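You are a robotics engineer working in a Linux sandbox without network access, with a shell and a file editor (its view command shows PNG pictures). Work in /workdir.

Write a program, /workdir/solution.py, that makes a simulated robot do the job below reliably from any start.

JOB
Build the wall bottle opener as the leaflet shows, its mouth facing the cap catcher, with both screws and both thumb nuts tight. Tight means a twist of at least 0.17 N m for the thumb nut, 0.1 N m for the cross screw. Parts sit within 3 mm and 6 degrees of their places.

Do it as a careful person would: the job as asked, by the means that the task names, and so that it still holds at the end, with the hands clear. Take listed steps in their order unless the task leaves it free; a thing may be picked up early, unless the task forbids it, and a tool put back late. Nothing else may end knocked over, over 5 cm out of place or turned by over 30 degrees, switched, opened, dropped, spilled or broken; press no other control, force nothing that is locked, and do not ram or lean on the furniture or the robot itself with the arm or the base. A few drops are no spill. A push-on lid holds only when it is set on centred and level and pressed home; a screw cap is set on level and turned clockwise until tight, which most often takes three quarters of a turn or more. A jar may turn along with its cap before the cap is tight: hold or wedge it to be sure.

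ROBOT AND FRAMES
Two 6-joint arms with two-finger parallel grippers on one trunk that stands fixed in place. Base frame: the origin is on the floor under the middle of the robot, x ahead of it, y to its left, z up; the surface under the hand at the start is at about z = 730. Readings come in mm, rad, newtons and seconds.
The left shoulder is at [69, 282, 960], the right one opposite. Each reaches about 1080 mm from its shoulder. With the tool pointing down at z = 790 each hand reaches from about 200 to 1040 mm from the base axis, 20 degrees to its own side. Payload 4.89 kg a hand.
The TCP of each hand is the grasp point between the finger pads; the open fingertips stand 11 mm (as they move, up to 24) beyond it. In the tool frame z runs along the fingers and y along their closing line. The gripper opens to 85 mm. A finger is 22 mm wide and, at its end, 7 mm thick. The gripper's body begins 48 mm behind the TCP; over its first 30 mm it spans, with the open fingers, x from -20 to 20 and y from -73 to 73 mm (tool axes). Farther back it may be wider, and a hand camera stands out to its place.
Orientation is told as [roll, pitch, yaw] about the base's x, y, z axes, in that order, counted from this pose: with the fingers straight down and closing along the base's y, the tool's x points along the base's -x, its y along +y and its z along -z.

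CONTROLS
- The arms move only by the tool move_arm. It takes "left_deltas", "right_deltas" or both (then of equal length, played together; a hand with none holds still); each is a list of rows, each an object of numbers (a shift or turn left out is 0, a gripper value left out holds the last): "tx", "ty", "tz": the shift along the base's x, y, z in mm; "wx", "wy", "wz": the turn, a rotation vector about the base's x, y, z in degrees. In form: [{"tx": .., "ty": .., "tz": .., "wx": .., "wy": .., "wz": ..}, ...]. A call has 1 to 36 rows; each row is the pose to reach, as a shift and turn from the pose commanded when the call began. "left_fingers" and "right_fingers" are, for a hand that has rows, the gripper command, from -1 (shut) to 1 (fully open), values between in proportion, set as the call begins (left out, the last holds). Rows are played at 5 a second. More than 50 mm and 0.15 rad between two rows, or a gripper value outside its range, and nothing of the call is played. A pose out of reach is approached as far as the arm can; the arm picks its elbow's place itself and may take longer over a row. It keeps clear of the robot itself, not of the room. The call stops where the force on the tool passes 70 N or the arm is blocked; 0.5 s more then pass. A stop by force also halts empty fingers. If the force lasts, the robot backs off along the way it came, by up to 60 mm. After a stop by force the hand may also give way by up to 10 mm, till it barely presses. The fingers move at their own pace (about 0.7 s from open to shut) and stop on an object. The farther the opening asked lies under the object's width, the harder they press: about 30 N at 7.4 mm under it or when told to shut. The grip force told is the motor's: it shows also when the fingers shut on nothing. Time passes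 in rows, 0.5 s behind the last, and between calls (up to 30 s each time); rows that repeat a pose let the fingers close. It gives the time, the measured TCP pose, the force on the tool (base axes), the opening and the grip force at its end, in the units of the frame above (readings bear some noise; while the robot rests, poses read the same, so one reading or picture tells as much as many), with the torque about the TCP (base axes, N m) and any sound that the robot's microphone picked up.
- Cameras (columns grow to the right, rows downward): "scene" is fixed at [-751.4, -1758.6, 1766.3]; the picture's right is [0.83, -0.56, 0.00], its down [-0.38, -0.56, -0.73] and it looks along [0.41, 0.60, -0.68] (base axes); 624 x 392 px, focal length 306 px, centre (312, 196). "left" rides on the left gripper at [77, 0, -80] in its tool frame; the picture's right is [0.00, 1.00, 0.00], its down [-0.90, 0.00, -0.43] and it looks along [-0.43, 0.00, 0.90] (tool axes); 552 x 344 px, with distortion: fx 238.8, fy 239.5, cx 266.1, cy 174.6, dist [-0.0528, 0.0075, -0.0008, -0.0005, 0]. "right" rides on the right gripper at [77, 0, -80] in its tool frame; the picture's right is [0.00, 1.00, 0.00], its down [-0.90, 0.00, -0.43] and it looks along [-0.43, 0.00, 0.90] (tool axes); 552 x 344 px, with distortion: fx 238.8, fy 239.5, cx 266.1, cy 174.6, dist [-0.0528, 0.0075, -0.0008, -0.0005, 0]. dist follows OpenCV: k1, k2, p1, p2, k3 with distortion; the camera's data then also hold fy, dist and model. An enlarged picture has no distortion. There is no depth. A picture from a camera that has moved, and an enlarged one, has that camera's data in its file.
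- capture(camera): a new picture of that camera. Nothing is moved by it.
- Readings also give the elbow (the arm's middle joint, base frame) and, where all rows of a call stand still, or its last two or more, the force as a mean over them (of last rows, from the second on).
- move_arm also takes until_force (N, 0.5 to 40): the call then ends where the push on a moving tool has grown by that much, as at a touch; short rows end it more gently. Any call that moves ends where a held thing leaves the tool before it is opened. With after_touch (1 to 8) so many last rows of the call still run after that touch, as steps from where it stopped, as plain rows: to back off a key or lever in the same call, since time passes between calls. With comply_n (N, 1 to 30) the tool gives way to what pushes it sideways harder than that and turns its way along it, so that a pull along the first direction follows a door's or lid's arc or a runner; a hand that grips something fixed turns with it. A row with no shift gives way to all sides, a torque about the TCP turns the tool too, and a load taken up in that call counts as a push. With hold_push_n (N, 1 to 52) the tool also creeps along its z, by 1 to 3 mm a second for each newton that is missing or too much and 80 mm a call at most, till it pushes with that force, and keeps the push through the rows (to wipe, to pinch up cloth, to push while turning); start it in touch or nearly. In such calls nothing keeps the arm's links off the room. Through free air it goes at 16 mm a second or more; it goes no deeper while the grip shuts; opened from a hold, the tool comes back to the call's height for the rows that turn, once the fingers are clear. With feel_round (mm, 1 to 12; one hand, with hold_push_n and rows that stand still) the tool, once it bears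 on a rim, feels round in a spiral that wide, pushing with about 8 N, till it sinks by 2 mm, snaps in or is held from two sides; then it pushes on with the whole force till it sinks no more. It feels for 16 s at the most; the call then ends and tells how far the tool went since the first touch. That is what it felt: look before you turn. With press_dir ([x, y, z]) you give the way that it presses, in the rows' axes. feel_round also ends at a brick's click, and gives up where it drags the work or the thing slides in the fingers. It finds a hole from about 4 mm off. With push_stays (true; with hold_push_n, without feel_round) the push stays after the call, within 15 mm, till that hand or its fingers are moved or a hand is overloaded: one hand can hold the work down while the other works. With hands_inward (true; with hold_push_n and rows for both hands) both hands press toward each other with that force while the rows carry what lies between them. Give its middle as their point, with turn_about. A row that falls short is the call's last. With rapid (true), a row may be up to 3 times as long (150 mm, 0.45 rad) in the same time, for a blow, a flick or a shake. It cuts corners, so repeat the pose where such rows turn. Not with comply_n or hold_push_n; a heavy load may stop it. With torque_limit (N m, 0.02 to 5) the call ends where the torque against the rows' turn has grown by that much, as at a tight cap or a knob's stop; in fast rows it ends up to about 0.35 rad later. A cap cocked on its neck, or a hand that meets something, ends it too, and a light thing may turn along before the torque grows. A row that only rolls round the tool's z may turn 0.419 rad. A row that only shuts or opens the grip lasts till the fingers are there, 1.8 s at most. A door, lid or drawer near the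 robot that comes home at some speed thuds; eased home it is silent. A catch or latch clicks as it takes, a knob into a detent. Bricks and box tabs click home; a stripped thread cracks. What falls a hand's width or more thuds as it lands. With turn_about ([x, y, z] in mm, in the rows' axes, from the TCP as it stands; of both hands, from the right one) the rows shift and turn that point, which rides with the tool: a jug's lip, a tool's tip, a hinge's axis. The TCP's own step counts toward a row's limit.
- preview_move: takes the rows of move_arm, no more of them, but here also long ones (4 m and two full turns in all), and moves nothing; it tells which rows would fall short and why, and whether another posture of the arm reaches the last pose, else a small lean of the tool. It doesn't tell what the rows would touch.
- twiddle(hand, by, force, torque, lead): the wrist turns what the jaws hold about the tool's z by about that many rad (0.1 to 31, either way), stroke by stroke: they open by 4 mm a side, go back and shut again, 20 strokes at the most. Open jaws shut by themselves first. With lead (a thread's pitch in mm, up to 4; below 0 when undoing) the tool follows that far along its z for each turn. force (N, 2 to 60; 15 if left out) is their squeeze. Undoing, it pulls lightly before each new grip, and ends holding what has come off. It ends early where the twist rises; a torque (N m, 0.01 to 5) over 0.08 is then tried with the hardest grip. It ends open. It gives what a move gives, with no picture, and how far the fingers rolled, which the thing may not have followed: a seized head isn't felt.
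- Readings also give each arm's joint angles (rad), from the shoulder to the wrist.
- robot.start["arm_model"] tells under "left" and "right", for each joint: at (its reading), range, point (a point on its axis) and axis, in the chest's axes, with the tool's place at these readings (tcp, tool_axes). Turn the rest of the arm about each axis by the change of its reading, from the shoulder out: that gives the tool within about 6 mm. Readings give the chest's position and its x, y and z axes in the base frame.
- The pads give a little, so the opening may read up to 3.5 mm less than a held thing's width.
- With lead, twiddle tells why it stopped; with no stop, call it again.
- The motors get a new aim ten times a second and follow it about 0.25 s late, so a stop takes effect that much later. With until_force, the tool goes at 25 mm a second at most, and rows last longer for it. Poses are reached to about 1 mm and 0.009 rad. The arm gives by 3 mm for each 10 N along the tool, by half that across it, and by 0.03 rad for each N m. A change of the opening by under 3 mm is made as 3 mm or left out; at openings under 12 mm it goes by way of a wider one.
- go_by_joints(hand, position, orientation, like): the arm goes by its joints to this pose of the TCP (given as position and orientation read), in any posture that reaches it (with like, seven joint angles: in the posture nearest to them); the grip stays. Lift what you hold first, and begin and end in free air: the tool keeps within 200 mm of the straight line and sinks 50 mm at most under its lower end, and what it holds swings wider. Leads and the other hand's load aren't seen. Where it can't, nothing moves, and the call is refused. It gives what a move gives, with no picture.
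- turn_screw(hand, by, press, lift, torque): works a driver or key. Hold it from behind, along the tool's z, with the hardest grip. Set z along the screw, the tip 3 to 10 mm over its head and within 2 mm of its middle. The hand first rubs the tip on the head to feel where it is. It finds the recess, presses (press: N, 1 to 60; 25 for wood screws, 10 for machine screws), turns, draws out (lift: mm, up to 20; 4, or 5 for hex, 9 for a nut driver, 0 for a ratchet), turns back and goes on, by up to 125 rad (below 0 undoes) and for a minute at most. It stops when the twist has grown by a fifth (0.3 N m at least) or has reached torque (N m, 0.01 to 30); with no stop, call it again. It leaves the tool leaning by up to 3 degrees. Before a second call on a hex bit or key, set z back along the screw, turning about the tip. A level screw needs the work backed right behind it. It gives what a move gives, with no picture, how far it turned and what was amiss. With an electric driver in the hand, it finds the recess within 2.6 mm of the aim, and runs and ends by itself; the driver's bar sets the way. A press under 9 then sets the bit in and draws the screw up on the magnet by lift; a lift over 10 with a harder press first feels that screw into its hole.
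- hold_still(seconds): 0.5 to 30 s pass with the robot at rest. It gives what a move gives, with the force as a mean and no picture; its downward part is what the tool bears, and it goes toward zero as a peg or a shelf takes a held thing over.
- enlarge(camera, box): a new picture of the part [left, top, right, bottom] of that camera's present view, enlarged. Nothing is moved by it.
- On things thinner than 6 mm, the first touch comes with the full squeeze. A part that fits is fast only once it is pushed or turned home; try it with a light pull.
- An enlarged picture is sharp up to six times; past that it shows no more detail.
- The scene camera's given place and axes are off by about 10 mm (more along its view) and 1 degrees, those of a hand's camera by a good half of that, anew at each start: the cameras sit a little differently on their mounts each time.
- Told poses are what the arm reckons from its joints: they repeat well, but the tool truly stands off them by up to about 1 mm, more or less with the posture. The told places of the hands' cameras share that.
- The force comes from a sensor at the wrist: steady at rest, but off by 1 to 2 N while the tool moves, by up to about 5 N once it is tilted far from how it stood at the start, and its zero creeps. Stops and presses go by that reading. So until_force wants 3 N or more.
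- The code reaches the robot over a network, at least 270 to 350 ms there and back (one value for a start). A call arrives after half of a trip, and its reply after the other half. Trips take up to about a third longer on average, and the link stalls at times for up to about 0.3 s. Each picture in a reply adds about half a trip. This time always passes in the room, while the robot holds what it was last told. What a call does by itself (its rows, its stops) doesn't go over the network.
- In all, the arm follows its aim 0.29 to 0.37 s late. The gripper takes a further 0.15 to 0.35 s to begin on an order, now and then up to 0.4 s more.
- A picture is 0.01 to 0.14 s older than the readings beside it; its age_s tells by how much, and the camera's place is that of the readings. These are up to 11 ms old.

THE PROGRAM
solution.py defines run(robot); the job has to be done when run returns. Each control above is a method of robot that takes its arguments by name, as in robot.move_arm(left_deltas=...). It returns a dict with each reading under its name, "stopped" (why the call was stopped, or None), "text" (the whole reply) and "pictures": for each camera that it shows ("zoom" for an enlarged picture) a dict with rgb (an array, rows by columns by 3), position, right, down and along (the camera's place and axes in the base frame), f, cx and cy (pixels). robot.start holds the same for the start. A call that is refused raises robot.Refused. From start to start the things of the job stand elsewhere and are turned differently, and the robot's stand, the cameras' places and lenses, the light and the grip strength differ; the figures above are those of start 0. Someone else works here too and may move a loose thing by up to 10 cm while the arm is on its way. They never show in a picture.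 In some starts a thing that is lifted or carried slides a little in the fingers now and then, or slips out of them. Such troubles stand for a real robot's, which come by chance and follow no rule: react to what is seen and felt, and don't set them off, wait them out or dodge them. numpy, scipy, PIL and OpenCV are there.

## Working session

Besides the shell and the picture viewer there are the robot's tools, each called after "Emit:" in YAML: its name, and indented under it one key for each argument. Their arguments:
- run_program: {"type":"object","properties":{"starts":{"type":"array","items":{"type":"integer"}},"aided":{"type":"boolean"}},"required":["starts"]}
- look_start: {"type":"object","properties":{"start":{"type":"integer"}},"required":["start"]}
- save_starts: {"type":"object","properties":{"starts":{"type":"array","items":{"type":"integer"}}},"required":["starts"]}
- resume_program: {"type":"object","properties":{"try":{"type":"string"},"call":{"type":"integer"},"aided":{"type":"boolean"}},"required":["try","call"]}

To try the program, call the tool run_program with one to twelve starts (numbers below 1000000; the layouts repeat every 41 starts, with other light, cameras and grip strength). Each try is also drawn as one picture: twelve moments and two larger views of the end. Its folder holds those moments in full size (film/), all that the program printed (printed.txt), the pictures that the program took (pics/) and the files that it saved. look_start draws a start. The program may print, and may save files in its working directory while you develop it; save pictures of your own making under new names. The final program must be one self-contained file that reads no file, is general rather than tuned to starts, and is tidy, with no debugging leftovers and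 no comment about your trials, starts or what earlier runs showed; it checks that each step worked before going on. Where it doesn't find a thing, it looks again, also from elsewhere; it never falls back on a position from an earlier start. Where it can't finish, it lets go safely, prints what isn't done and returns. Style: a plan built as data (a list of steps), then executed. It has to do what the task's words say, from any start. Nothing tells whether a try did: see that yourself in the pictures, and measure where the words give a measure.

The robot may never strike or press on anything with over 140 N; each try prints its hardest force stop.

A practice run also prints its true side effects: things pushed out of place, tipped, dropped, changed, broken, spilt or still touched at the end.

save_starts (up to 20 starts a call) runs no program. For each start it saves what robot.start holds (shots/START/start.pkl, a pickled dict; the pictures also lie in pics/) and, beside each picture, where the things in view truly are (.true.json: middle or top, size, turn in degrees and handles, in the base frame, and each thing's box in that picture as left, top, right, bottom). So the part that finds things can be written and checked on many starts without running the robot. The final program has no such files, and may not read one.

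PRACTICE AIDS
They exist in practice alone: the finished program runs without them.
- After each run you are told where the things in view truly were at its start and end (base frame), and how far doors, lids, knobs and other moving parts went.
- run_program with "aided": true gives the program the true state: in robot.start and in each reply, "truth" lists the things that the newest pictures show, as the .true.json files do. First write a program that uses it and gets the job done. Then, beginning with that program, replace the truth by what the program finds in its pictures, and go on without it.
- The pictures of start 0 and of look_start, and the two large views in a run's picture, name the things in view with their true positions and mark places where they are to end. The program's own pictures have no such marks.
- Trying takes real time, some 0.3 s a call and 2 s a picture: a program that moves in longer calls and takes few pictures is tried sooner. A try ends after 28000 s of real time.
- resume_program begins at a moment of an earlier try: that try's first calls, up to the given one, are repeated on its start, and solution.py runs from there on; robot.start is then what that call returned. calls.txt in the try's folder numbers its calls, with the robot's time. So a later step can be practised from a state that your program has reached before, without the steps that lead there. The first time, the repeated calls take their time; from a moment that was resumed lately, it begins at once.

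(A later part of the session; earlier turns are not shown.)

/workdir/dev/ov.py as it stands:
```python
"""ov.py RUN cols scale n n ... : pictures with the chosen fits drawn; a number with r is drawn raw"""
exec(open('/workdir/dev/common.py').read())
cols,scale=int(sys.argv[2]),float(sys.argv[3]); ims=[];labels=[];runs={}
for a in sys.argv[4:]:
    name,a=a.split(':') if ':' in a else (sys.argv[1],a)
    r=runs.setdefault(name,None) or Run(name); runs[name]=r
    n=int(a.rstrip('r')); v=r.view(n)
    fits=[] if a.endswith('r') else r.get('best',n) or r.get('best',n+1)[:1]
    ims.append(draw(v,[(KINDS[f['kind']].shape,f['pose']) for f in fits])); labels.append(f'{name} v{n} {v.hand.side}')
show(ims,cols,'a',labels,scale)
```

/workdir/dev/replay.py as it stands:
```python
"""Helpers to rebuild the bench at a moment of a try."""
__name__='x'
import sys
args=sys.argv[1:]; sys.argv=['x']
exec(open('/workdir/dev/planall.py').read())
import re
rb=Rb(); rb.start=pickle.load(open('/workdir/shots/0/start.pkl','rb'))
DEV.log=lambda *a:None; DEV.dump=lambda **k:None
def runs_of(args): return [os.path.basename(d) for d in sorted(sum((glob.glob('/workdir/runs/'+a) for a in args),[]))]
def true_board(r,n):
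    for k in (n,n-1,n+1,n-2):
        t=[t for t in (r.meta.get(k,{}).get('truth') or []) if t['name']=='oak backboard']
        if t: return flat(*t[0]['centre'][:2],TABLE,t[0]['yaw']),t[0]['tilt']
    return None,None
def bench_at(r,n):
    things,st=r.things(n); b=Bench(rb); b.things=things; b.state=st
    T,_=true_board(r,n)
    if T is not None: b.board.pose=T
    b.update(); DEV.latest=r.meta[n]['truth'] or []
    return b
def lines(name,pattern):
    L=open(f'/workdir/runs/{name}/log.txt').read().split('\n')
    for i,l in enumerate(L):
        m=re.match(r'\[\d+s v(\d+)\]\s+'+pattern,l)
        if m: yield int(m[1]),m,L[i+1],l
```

```bash
cd /workdir && grep -n -E "SETBACK|STEP run|leg thumb|last look thumb" runs/029_start146/log.txt | sed -E 's/ +/ /g' | cut -c1-230 | tail -52
```

```text
200:[1412s v180] SETBACK Setback('the backboard is not to be found') inspect:1517 < draw_board_near:1978 < pick:2120 < lay_slat:2194
220:[1485s v194] STEP run the first thumb nut tight cpu 142
222:[1503s v196] leg thumb nut left grip 1 last lean 0
223:[1508s v197] last look thumb nut support 0.82 220 moved [ 0.54 -0.08 0.02] 
224:[1515s v197] SETBACK Setback('the fingers met something above the thumb nut') take:1640 < fetch:1776 < pick:2122 < fit_nut:2340
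227:[1528s v199] STEP run the first thumb nut tight cpu 146
229:[1547s v201] leg thumb nut right grip 1 last lean 0
230:[1560s v202] last look thumb nut support 0.85 219 moved [0.32 0.25 0.02] 
231:[1568s v202] SETBACK Setback('the fingers met something above the thumb nut') take:1640 < fetch:1776 < pick:2122 < fit_nut:2340
234:[1575s v204] STEP run the first thumb nut tight cpu 150
236:[1593s v206] leg thumb nut left grip 1 last lean 0
237:[1597s v207] last look thumb nut support 0.82 220 moved [0.2 0.44 0. ] 
238:[1603s v207] SETBACK Setback('the fingers met something above the thumb nut') take:1640 < fetch:1776 < pick:2122 < fit_nut:2340
241:[1617s v209] STEP run the first thumb nut tight cpu 154
243:[1636s v211] leg thumb nut right grip 0 last lean 0
244:[1649s v212] last look thumb nut support 0.87 220 moved [-0.23 0.08 -0.04] 
245:[1657s v212] SETBACK Setback('the fingers met something above the thumb nut') take:1640 < fetch:1776 < pick:2122 < fit_nut:2340
248:[1664s v214] STEP run the first thumb nut tight cpu 158
250:[1685s v216] leg thumb nut left grip 0 last lean 0
251:[1688s v217] last look thumb nut support 0.81 220 moved [-0.03 -0.11 0.01] 
252:[1695s v217] SETBACK Setback('the fingers met something above the thumb nut') take:1640 < fetch:1776 < pick:2122 < fit_nut:2340
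255:[1708s v219] STEP run the first thumb nut tight cpu 162
257:[1727s v221] leg thumb nut right grip 0 last lean 0
258:[1741s v222] last look thumb nut support 0.85 220 moved [ 0.14 -0.04 -0.02] 
259:[1748s v222] SETBACK Setback('the fingers met something above the thumb nut') take:1640 < fetch:1776 < pick:2122 < fit_nut:2340
262:[1755s v224] STEP run the first thumb nut tight cpu 166
264:[1774s v226] leg thumb nut left grip 0 last lean 0
265:[1777s v227] last look thumb nut support 0.81 220 moved [-0.01 0.37 0. ] 
266:[1784s v227] SETBACK Setback('the fingers met something above the thumb nut') take:1640 < fetch:1776 < pick:2122 < fit_nut:2340
269:[1797s v229] STEP run the first thumb nut tight cpu 171
271:[1816s v231] leg thumb nut right grip 0 last lean 0
272:[1828s v232] last look thumb nut support 0.84 220 moved [-0.4 0.16 -0.03] 
273:[1835s v232] SETBACK Setback('the fingers met something above the thumb nut') take:1640 < fetch:1776 < pick:2122 < fit_nut:2340
276:[1842s v234] STEP run the first thumb nut tight cpu 175
278:[1862s v236] leg thumb nut left grip 1 last lean 0
279:[1866s v237] last look thumb nut support 0.85 220 moved [ 0.57 -0.3 -0.03] 
294:[2180s v244] STEP run the second thumb nut tight cpu 180
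296:[2192s v246] leg thumb nut right grip 0 last lean 0
297:[2195s v247] last look thumb nut support 0.02 219 moved [-0.06 -0.46 -0. ] 
298:[2195s v247] SETBACK Setback('the thumb nut is not where it was seen') take:1629 < fetch:1776 < pick:2122 < fit_nut:2340
301:[2202s v249] STEP run the second thumb nut tight cpu 184
304:[2231s v255] leg thumb nut right grip 0 last lean 0
305:[2234s v256] last look thumb nut support 0.77 219 moved [ 0.02 -0.19 0.06] 
```

```bash
cd /workdir && grep -n -E "SETBACK|STEP|leg |screw" runs/029_start144/log.txt | sed -E 's/ +/ /g' | cut -c1-230 | sed -n 5,75p
```

```text
20:[102s v22] survey screw [840. 217. 734.] 
21:[102s v22] survey screw [847. 151. 734.] 
22:[102s v22] STEP seat the opener in its pocket cpu 23
24:[119s v24] leg opener left grip 0 last lean 0
37:[164s v33] STEP set the first screw in its hole cpu 29
38:[174s v35] recognised screw left support 0.7 fill 0.53 at [840. 216. 734.] scores [ 1.25 1.26 0.99 0.78 1.19 -0.17 0.94 0.79 1.25]
39:[174s v35] leg screw left grip 2 stop at [ 500. -147. 732.] lean 0
40:[178s v36] last look screw support 0.63 203 moved [ 0.02 -0.24 0.01] 
41:[186s v36] grasp screw left opening 10.9 of 10.9 force [ 0.58 0.12 -0.92]
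42:[189s v36] weight screw [ 0.58 0.84 -0.36]
43:[190s v37] load screw support 0.65 134 slid [ 0.16 -0.01 0. ] [-0.01 -0.12 -0.03] 
44:[217s v39] recognised screw right support 0.66 fill 0.51 at [ 501. -140. 734.] scores [ 1.05 1.21 0.9 0.76 0.83 0.88 -0.06 -0.15 0.69 1.22]
45:[217s v39] leg screw right grip 1 last lean 60
46:[223s v40] last look screw support 0.69 204 moved [ 0.03 0.77 -0.01] 
47:[230s v40] grasp screw right opening 10.2 of 10.9 force [ 1.51 -2.83 0.6 ]
48:[233s v40] weight screw [ 0.28 -0.02 0.32]
49:[234s v41] load screw support 0.77 141 slid [ 0.02 -0.47 0. ] [0.14 0.44 0.03] 
51:[239s v43] load screw support 0.81 140 slid [-0.06 0.05 -0.03] [ 0.09 0.22 -0.03] 
53:[244s v45] load screw support 0.79 144 slid [-0.01 0.07 0.04] [ 0.14 0.41 -0.05] 
54:[248s v45] lower screw at [0.03 0.48 6.81] force [-0.7 -0.6 0.8]
55:[256s v45] lower screw at [-0.04 0.27 1.81] force [-1.1 -1. 0.7]
56:[265s v45] SETBACK Setback('the screw slipped out of the fingers') lose:209 < play:202 < wiggle:248 < lower:2103 < set_screw:2203
57:[265s v45] STEP look for harm after a setback cpu 37
59:[272s v47] STEP set the first screw in its hole cpu 37
60:[288s v49] recognised screw left support 0.71 fill 0.44 at [770. 46. 752.] scores [0.95 1.11 1.13 1.11 0.97 1.14 0.99 0.99 1.04 0.95 0.92 1.16 0.9 0.56 1.23]
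61:[288s v49] leg screw NONE
62:[288s v49] SETBACK Setback('there is no way to take the screw') shove:1747 < dislodge:1795 < fetch:1774 < pick:2122 < set_screw:2201
63:[288s v49] STEP look for harm after a setback cpu 41
65:[303s v51] STEP set the first screw in its hole cpu 41
66:[321s v53] recognised screw left support 0.71 fill 0.44 at [770. 46. 752.] scores [1.29 1.09 1.1 1.05 0.96 1.09 0.97 1.02 1. 0.95 1.12 0.89 1.15 0.62 1.25]
67:[321s v53] leg screw NONE
68:[321s v53] SETBACK Setback('there is no way to take the screw') shove:1747 < dislodge:1795 < fetch:1774 < pick:2122 < set_screw:2201
69:[321s v53] STEP look for harm after a setback cpu 44
71:[337s v55] STEP set the first screw in its hole cpu 45
72:[354s v57] recognised screw left support 0.74 fill 0.44 at [770. 46. 752.] scores [1.32 1.12 1.12 1.02 0.9 1. 1.12 1.02 0.99 0.99 1.03 1.17 1.01 0.64 1.32]
73:[354s v57] leg screw NONE
74:[354s v57] SETBACK Setback('there is no way to take the screw') shove:1747 < dislodge:1795 < fetch:1774 < pick:2122 < set_screw:2201
75:[354s v57] STEP look for harm after a setback cpu 48
77:[369s v59] STEP set the first screw in its hole cpu 49
78:[385s v61] recognised screw left support 0.69 fill 0.44 at [770. 46. 752.] scores [1.27 1.23 1.11 1.14 1.01 1.22 0.99 1.02 1.04 1. 1.16 0.91 1.12 0.65 1.27]
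79:[385s v61] leg screw NONE
80:[385s v61] SETBACK Setback('there is no way to take the screw') shove:1747 < dislodge:1795 < fetch:1774 < pick:2122 < set_screw:2201
81:[385s v61] STEP look for harm after a setback cpu 52
83:[402s v63] STEP set the first screw in its hole cpu 53
84:[418s v65] recognised screw left support 0.71 fill 0.44 at [770. 46. 752.] scores [1.29 1.12 1.08 1.01 0.98 1.11 0.99 0.94 1.04 0.95 1.11 1.14 0.95 0.61 1.24]
85:[418s v65] leg screw NONE
86:[418s v65] SETBACK Setback('there is no way to take the screw') shove:1747 < dislodge:1795 < fetch:1774 < pick:2122 < set_screw:2201
87:[418s v65] STEP look for harm after a setback cpu 58
89:[434s v67] STEP set the first screw in its hole cpu 58
90:[450s v69] recognised screw left support 0.68 fill 0.41 at [771. 48. 759.] scores [1.22 1.2 1.15 1.12 1.02 1.22 1.02 1.04 0.97 0.97 1.18 0.96 1.14 1.23 1.23]
91:[450s v69] leg screw left grip 24 stop at [ 500. -147. 740.] lean 30
92:[455s v70] last look screw support 0.51 230 moved [ 1.67 -0.5 0.02] 
93:[463s v70] grasp screw left opening 10.2 of 5.6 force [-2.68 -2.44 3.56]
94:[465s v70] SETBACK Setback('the fingers missed the screw') grasp:1662 < take:1642 < fetch:1776 < pick:2122 < set_screw:2201
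95:[465s v70] STEP look for harm after a setback cpu 63
97:[479s v72] STEP set the first screw in its hole cpu 64
98:[495s v74] recognised screw left support 0.63 fill 0.41 at [771. 48. 759.] scores [1.19 1.13 1.14 1.07 0.98 1.2 1.02 1.08 1.09 0.95 1.11 0.89 1.12 1.13 1.2 ]
99:[495s v74] leg screw left grip 24 stop at [ 500. -147. 740.] lean 30
100:[500s v75] last look screw support 0.45 230 moved [1.6 0.18 0.02] 
101:[508s v75] grasp screw left opening 10.2 of 5.6 force [-2.11 -1.32 2.22]
102:[510s v75] SETBACK Setback('the fingers missed the screw') grasp:1662 < take:1642 < fetch:1776 < pick:2122 < set_screw:2201
103:[510s v75] STEP look for harm after a setback cpu 68
105:[524s v77] STEP set the first screw in its hole cpu 69
106:[539s v79] recognised screw left support 0.65 fill 0.41 at [770. 48. 754.] scores [1.16 1.22 1.13 1.01 0.94 1.18 1.01 1.01 1. 0.98 0.9 0.96 1.05 1.22 1.22]
107:[539s v79] STEP set the second screw in its hole cpu 72
114:[656s v89] recognised screw left support 0.74 fill 0.6 at [848. 150. 734.] scores [ 1.28 1.3 1.3 0.77 0.88 0.96 1.08 -0.09 0.75 1.3 ]
115:[656s v89] leg screw left grip 3 stop at [535. 165. 732.] lean 0
116:[661s v90] last look screw support 0.78 242 moved [-0.15 0.63 0.02] 
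117:[670s v90] grasp screw left opening 10.9 of 10.9 force [-0.45 1.43 0.37]
118:[672s v90] weight screw [-0.28 -0.59 0.27]
119:[674s v91] load screw support 0.89 179 slid [ 0.17 -0.12 0.01] [ 0.02 -0.19 -0.05] 
```

```bash
cd /workdir && sed -n 220,293p runs/029_start146/log.txt | sed -E 's/ +/ /g' | cut -c1-220 | grep -E "recognised|grasp|weight|load|nut at|twiddle"; python3 dev/ov.py 029_start146 4 0.7 195 196 197 200 201 202 236 237
```

```text
[1503s v196] recognised thumb nut left support 0.84 fill 0.62 at [657. 18. 738.] scores [1.4 0.92 0.96 0.97 1. 0.99 0.93 0.93 1.39 0.86 0.99 0.89 1.39 1.39]
[1547s v201] recognised thumb nut left support 0.85 fill 0.62 at [657. 18. 738.] scores [1.41 0.9 1.01 0.96 0.98 0.99 0.9 1.39 1.02 0.86 0.89 0.93 1.36 1.39]
[1593s v206] recognised thumb nut left support 0.94 fill 0.62 at [657. 18. 738.] scores [1.48 0.97 1.06 0.99 0.93 0.95 0.91 1.49 1.05 0.9 1.41 0.88 1.5 1.49]
[1636s v211] recognised thumb nut left support 0.85 fill 0.62 at [657. 18. 738.] scores [1.4 0.97 0.93 0.97 1. 0.91 0.99 1.39 1.04 0.86 0.89 0.89 1.38 1.4 ]
[1685s v216] recognised thumb nut left support 0.86 fill 0.62 at [657. 18. 738.] scores [1.42 0.95 0.92 0.95 1.04 1. 0.99 1. 1.41 0.91 0.9 0.89 1.41 1.42]
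[1727s v221] recognised thumb nut left support 0.89 fill 0.62 at [657. 18. 738.] scores [1.43 1.02 0.88 1.03 0.98 0.92 1.44 0.87 1.02 1.29 0.91 0.84 1.43 1.44]
[1774s v226] recognised thumb nut left support 0.92 fill 0.62 at [657. 18. 738.] scores [1.47 0.97 1.02 1. 0.9 0.92 1.46 1.01 1.06 0.84 1.29 0.91 1.46 1.46]
[1816s v231] recognised thumb nut left support 0.83 fill 0.62 at [657. 18. 738.] scores [1.3 0.96 0.98 0.97 0.97 0.91 0.92 1.31 1.05 0.95 0.94 0.87 1.38 1.36]
[1862s v236] recognised thumb nut left support 0.87 fill 0.62 at [657. 18. 738.] scores [1.41 0.96 0.92 1.01 0.99 0.96 0.89 0.93 1.41 1.19 0.87 0.85 1.4 1.42]
[1876s v237] grasp thumb nut left opening 24.8 of 25 force [ 0.59 -0.09 0.92]
[1878s v237] weight thumb nut [-0.06 0.11 0.5 ]
[1880s v238] load thumb nut support 0.74 167 slid [0.23 0.06 0.1 ] [0.07 0.11 0. ] 
[1883s v240] load thumb nut support 0.79 163 slid [-0.01 -0.03 0.05] [0.11 0.15 0. ] 
[1886s v242] load thumb nut support 0.8 164 slid [ 0. -0. 0.03] [0.05 0.12 0. ] 
[1890s v242] nut at [ 0.26 -0.87 5.23] held [ 0.31 0. 28.92] 0.28
[1956s v242] twiddle 37.7 None | fingers rolled: 18.326 strokes: 7
[2020s v242] twiddle 37.7 None | fingers rolled: 15.708 strokes: 6
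[2092s v242] twiddle 37.7 None | fingers rolled: 12.584 strokes: 7
[2157s v242] twiddle 37.2 'the twist at the wrist rose to the torque asked for' | fingers rolled: 7.191 strokes: 6
```

View /workdir/pics/a.png

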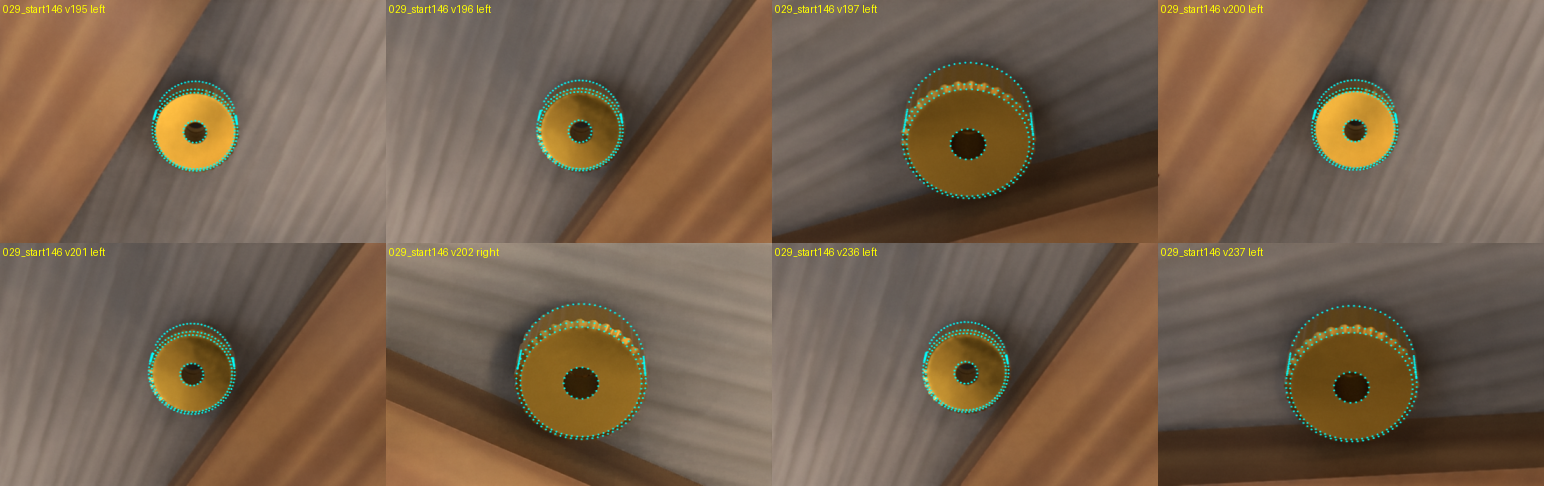

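```bash
cd /workdir && sed -n 180,204p runs/029_start146/log.txt | sed -E 's/ +/ /g' | cut -c1-200; grep -n -B12 "backboard is not to be found" runs/029_start147/log.txt | sed -E 's/ +/ /g' | cut -c1-200; grep -h "recognised backboard" runs/02[6-9]*/log.txt | sed -E 's/ +/ /g' | awk '{print $7,$9}' | sort -n | awk '{printf "%s/%s ",$1,$2}'
```

```text
[1224s v146] board backboard support 0.82 858 moved [-0.4 0.07 0.24] 
[1224s v147] load slat support 0.94 109 slid [-0.09 0. 0.01] [0.01 0.06 0.04] 
[1227s v148] board backboard support 0.8 792 moved [-0. 0.22 -0.11] 
[1227s v149] load slat support 0.96 111 slid [ 0.04 -0.01 0.02] [ 0.01 -0. -0.02] 
[1232s v149] lower slat at [-0.3 0.23 4.27] force [ 0.7 -0.4 -0.7]
[1241s v149] lower slat at [-0.22 0.3 -0.13] force [ 0.8 -0.4 0.7]
[1241s v150] load slat support 0.97 95 slid [-0.04 -0.02 -0.15] [ 0.02 -0.09 -0.04] 
[1254s v152] board backboard support 0.82 1633 moved [-0.08 0.01 -0.07] 
[1254s v152] confirm slat support 0.98 310 off [0.31 0.48 0.07] [-1. -0. 0.03] 
[1254s v152] STEP lay the second slat over its stud cpu 106
[1260s v154] recognised backboard right support 0.89 fill -0.0 at [767. -0. 771.] scores [0.95 0.63 0.43 0.37 0.95]
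[1260s v154] shove backboard right 0.0 [ 866.76 -103.91 755.8 ] [-21.42 -8.39 0. ]
[1284s v156] recognised backboard right support 0.81 fill -0.0 at [759. -3. 771.] scores [0.7 0.38 0.87]
[1292s v158] recognised backboard right support 0.8 fill -0.02 at [759. -3. 771.] scores [0.82 0.57 0.35 0.82]
[1292s v158] shove backboard right 0.0 [861.24 -72.7 755.8 ] [-21.1 -9.14 0. ]
[1321s v160] recognised backboard right support 0.85 fill 0.0 at [748. -5. 771.] scores [0.59 0.41 0.93]
[1327s v162] recognised backboard right support 0.86 fill 0.03 at [748. -4. 771.] scores [1.02 0.74 0.67 0.51 1.02]
[1327s v162] shove backboard right 0.0 [847.12 -70.06 755.8 ] [-21.02 -9.34 0. ]
[1355s v164] recognised backboard right support 0.26 fill 0.1 at [761. 86. 771.] scores [0.46 0.48 0.59 0.56 0.59]
[1412s v180] recognised backboard right support 0.25 fill 0.11 at [745. 29. 771.] scores [0.53 0.6 0.63 0.55 0.55]
[1412s v180] SETBACK Setback('the backboard is not to be found') inspect:1517 < draw_board_near:1978 < pick:2120 < lay_slat:2194
[1412s v180] STEP look for harm after a setback cpu 136
[1421s v182] board backboard support 0.85 2402 moved [3.08 6.06 0.16] 
[1421s v182] STEP lay the second slat over its stud cpu 138
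[1434s v184] recognised slat right support 0.95 fill 0.9 at [ 929. -311. 737.] scores [1.44 1.45 1.44 0.15 1.48 1.48 1.49 1.48]
214-[1568s v178] shove backboard left 0.0 [635.8 31.31 755.8 ] [-19.06 12.87 0. ]
215-[1592s v180] recognised backboard left support 0.16 fill 0.25 at [572. -29. 771.] scores [0.3 0.64 0.62 0.59 0.58]
216-[1617s v184] recognised backboard right support 0.9 fill 0.14 at [523. 64. 771.] scores [0.44 0.79 0.81 0.79 1.25]
217-[1632s v186] recognised backboard left support 0.86 fill -0.03 at [523. 64. 771.] scores [0.86 0.23 0.86]
218-[1632s v186] shove backboard left 1.78 [474.53 -32.09 755.8 ] [ 1.1 22.97 0. ]
219-[1654s v188] recognised backboard left support 0.17 fill 0.12 at [568. -20. 771.] scores [0.09 0.44 0.54 0.46]
220-[1679s v192] recognised backboard right support 0.91 fill 0.15 at [525. 65. 771.] scores [0.33 1.28 0.74 0.72 1.27]
221-[1692s v194] recognised backboard left support 0.88 fill -0.03 at [524. 65. 771.] scores [0.86 0.2 0.86]
222-[1692s v194] shove backboard left 0.0 [634.54 32.66 755.8 ] [-19.07 12.85 0. ]
223-[1717s v196] recognised backboard left support 0.31 fill 0.2 at [565. -29. 771.] scores [0.33 0.64 0.71 0.56 0.72]
224-[1741s v200] recognised backboard right support 0.26 fill 0.17 at [543. 34. 771.] scores [0.48 0.75 0.58 0.81 0.41]
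225-[1798s v214] recognised backboard left support 0.54 fill 0.03 at [526. 68. 771.] scores [0.38 0.69 0.18]
226:[1798s v214] SETBACK Setback('the backboard is not to be found') inspect:1517 < draw_board_near:1978 < pick:2120 < lay_slat:2194
0.16/0.25 0.17/0.12 0.17/0.29 0.18/0.31 0.21/0.35 0.22/0.33 0.22/0.34 0.23/0.17 0.23/0.31 0.23/0.33 0.23/0.33 0.23/0.33 0.23/0.34 0.23/0.34 0.24/0.25 0.24/0.28 0.25/0.11 0.25/0.16 0.25/0.19 0.25/0.31 0.26/0.1 0.26/0.17 0.26/0.27 0.26/0.32 0.27/0.05 0.27/0.32 0.28/0.07 0.28/0.27 0.29/0.04 0.3/0.06 0.31/0.2 0.32/0.25 0.34/0.27 0.38/0.24 0.4/0.34 0.44/0.2 0.5/0.38 0.53/0.23 0.54/0.03 0.58/0.14 0.62/0.17 0.62/0.2 0.77/0.13 0.77/0.26 0.77/0.36 0.78/-0.02 0.78/0.09 0.78/0.1 0.79/-0.03 0.79/-0.21 0.79/0.1 0.79/0.1 0.79/0.1 0.79/0.15 0.79/0.21 0.8/-0.01 0.8/-0.02 0.8/0.08 0.8/0.08 0.8/0.09 0.8/0.1 0.8/0.1 0.8/0.1 0.8/0.13 0.81/-0.0 0.81/0.08 0.81/0.09 0.81/0.09 0.81/0.1 0.81/0.1 0.81/0.1 0.81/0.1 0.81/0.13 0.81/0.15 0.81/0.16 0.82/-0.13 0.82/0.03 0.82/0.05 0.82/0.1 0.82/0.13 0.82/0.2 0.83/-0.15 0.83/-0.17 0.83/-0.18 0.83/0.09 0.83/0.1 0.83/0.11 0.83/0.12 0.83/0.13 0.83/0.14 0.83/0.26 0.84/-0.0 0.84/-0.08 0.84/-0.16 0.84/-0.23 0.84/0.05 0.84/0.11 0.84/0.12 0.84/0.19 0.84/0.23 0.85/-0.01 0.85/-0.02 0.85/-0.04 0.85/-0.05 0.85/-0.05 0.85/-0.06 0.85/-0.07 0.85/-0.16 0.85/-0.16 0.85/-0.17 0.85/-0.18 0.85/-0.2 0.85/-0.2 0.85/-0.22 0.85/-0.23 0.85/-0.27 0.85/0.0 0.85/0.02 0.85/0.04 0.85/0.15 0.85/0.16 0.85/0.25 0.86/-0.03 0.86/-0.06 0.86/-0.08 0.86/-0.15 0.86/-0.17 0.86/-0.17 0.86/-0.18 0.86/-0.18 0.86/-0.18 0.86/-0.19 0.86/-0.19 0.86/-0.2 0.86/-0.2 0.86/-0.2 0.86/-0.2 0.86/-0.21 0.86/-0.21 0.86/-0.22 0.86/-0.22 0.86/-0.22 0.86/-0.23 0.86/-0.23 0.86/-0.25 0.86/-0.26 0.86/-0.27 0.86/-0.32 0.86/-0.35 0.86/0.03 0.86/0.08 0.86/0.11 0.86/0.11 0.86/0.13 0.86/0.19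 0.86/0.19 0.86/0.24 0.86/0.31 0.86/0.33 0.87/-0.03 0.87/-0.06 0.87/-0.06 0.87/-0.1 0.87/-0.16 0.87/-0.17 0.87/-0.17 0.87/-0.18 0.87/-0.19 0.87/-0.19 0.87/-0.2 0.87/-0.2 0.87/-0.2 0.87/-0.21 0.87/-0.21 0.87/0.0 0.87/0.11 0.87/0.16 0.87/0.17 0.87/0.17 0.87/0.18 0.87/0.2 0.87/0.21 0.87/0.23 0.88/-0.03 0.88/-0.03 0.88/-0.04 0.88/-0.06 0.88/-0.14 0.88/-0.16 0.88/-0.16 0.88/-0.16 0.88/-0.17 0.88/-0.19 0.88/-0.2 0.88/-0.21 0.88/-0.3 0.88/-0.32 0.88/-0.38 0.88/0.01 0.88/0.1 0.88/0.14 0.88/0.16 0.88/0.18 0.88/0.19 0.89/-0.0 0.89/-0.11 0.89/-0.14 0.89/-0.18 0.89/-0.19 0.89/-0.21 0.89/-0.28 0.89/-0.33 0.89/-0.38 0.89/0.09 0.89/0.11 0.89/0.15 0.89/0.15 0.89/0.65 0.9/-0.13 0.9/-0.15 0.9/-0.38 0.9/-0.39 0.9/-0.39 0.9/-0.4 0.9/0.14 0.9/0.17 0.9/0.27 0.9/0.54 0.91/-0.36 0.91/-0.37 0.91/-0.38 0.91/-0.46 0.91/0.15 0.91/0.42 0.91/0.56 0.91/0.56 0.91/0.56 0.91/0.58 0.91/0.66 0.92/0.47 0.92/0.53 0.92/0.53 0.92/0.56 0.92/0.56 0.92/0.58 0.92/0.59 0.92/0.59 0.92/0.6 0.92/0.64 0.92/0.67 0.93/0.42 0.93/0.49 0.93/0.54 0.93/0.56 
```

```bash
cd /workdir && cat dev/rall.py; grep -n "def recognised" -A22 dev/devtools.py; grep -n "Search(" src/*.py
```

```text
"""rall.py KIND RUNGLOB... : re-runs every recognise of a kind; prints the wrong ones"""
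exec(open('/workdir/dev/replay.py').read())
tot=bad=0
for name in runs_of(args[1:]):
    r=Run(name)
    for row in r.rows:
        if row['what']=='state' and 'index' in row and args[0]==row['things'][row['index']][0]:
            n=row['n']; b=Bench(rb); b.things=[Thing(KINDS[k],T,place,lost=lost) for k,T,place,lost in row['things']]
            views=[r.view(n-1),r.view(n)]; b.look_at=lambda *a:views; DEV.latest=r.meta[n]['truth'] or []; out={}
            DEV.recognised=lambda bench,thing,views,found,starts:out.update(found=found)
            th=b.things[row['index']]; th.place=None; ok,T=b.recognise(th,row['rough'],())
            ts=[t for t in DEV.latest if DEV.NAMES.get(t['name']) is th.kind]
            if not ts: continue
            m=apply(T,th.kind.middle); t=min(ts,key=lambda t:np.linalg.norm(m-t['centre'])); e=np.linalg.norm(m-t['centre'])
            if np.linalg.norm(apply(row['rough'],th.kind.middle)-t['centre'])>25: continue
            tot+=1; d=abs(angle_between(T[:3,2],Z)-t['tilt'])
            if e>2.6 or (d>12 and th.kind in (SCREW,NUT)) or ok<0.47 or os.environ.get('ALL'):
                bad+=1; print(name,n,'ok',round(ok,2),m.round(),DEV.error(th.kind,T),flush=True)
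print(tot,'cases',bad,'shown')
74:    def recognised(self, bench, thing, views, found, starts):
75-        best = max(found, key=lambda e: e[0])
76-        self.log('recognised', thing.kind.name, views[0].hand.side, 'support', best[1], 'fill', best[2], 'at', apply(best[3], thing.kind.middle).round(), self.error(thing.kind, best[3]),
77-                 'scores', np.array([f[0] for f in found]))
78-        self.dump(what='best', n=self.n, kind=thing.kind.name, pose=best[3])
79-        self.dump(what='state', n=self.n, index=bench.things.index(thing), rough=starts[0][0], things=[(t.kind.name, t.pose, t.place, t.lost) for t in bench.things])
80-
81-    def surveyed(self, bench):
82-        for t in bench.things:
83-            self.log('  survey', t.kind.name, 'LOST' * t.lost, t.middle.round(), self.error(t.kind, t.pose, list(self.truth.values())))
84-        self.dump(what='state', n=self.n, things=[(t.kind.name, t.pose, t.place, t.lost) for t in bench.things])
85-
86-    def confirmed(self, bench, thing, seen, goals):
87-        k = thing.kind
88-        T = nearest_twin(k, seen.pose, goals[-1])
89-        self.log('confirm', k.name, 'support', seen.support, seen.count, 'off', apply(seen.pose, k.middle) - apply(T, k.middle), rotvec_of(seen.pose[:3, :3] @ T[:3, :3].T), self.error(k, seen.pose))
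90-        self.dump(what='best', n=self.n, kind=k.name, pose=seen.pose)
91-
92-    def said(self, reply):
93-        self.t = reply['time']
94-        skip = ('time', 'left_', 'right_', 'chest', 'truth', 'left joints', 'right joints', '- ', 'stopped')
95-        return repr(reply['stopped']) + ' | ' + ' '.join(l for l in reply['text'].split('\n') if not l.startswith(skip))[:300]
96-
src/g_bench.py:258:        found = Search(thing.kind, views, known).guesses(Relief(known), *np.clip(area, *WORK_AREA), loose=False)
src/g_bench.py:312:        search, relief, reach = Search(kind, views, self.standing(thing)), Relief(known), kind.radius + 15
src/h_jobs.py:49:    search, fits = Search(LEAFLET, views, bench.standing()), []
```

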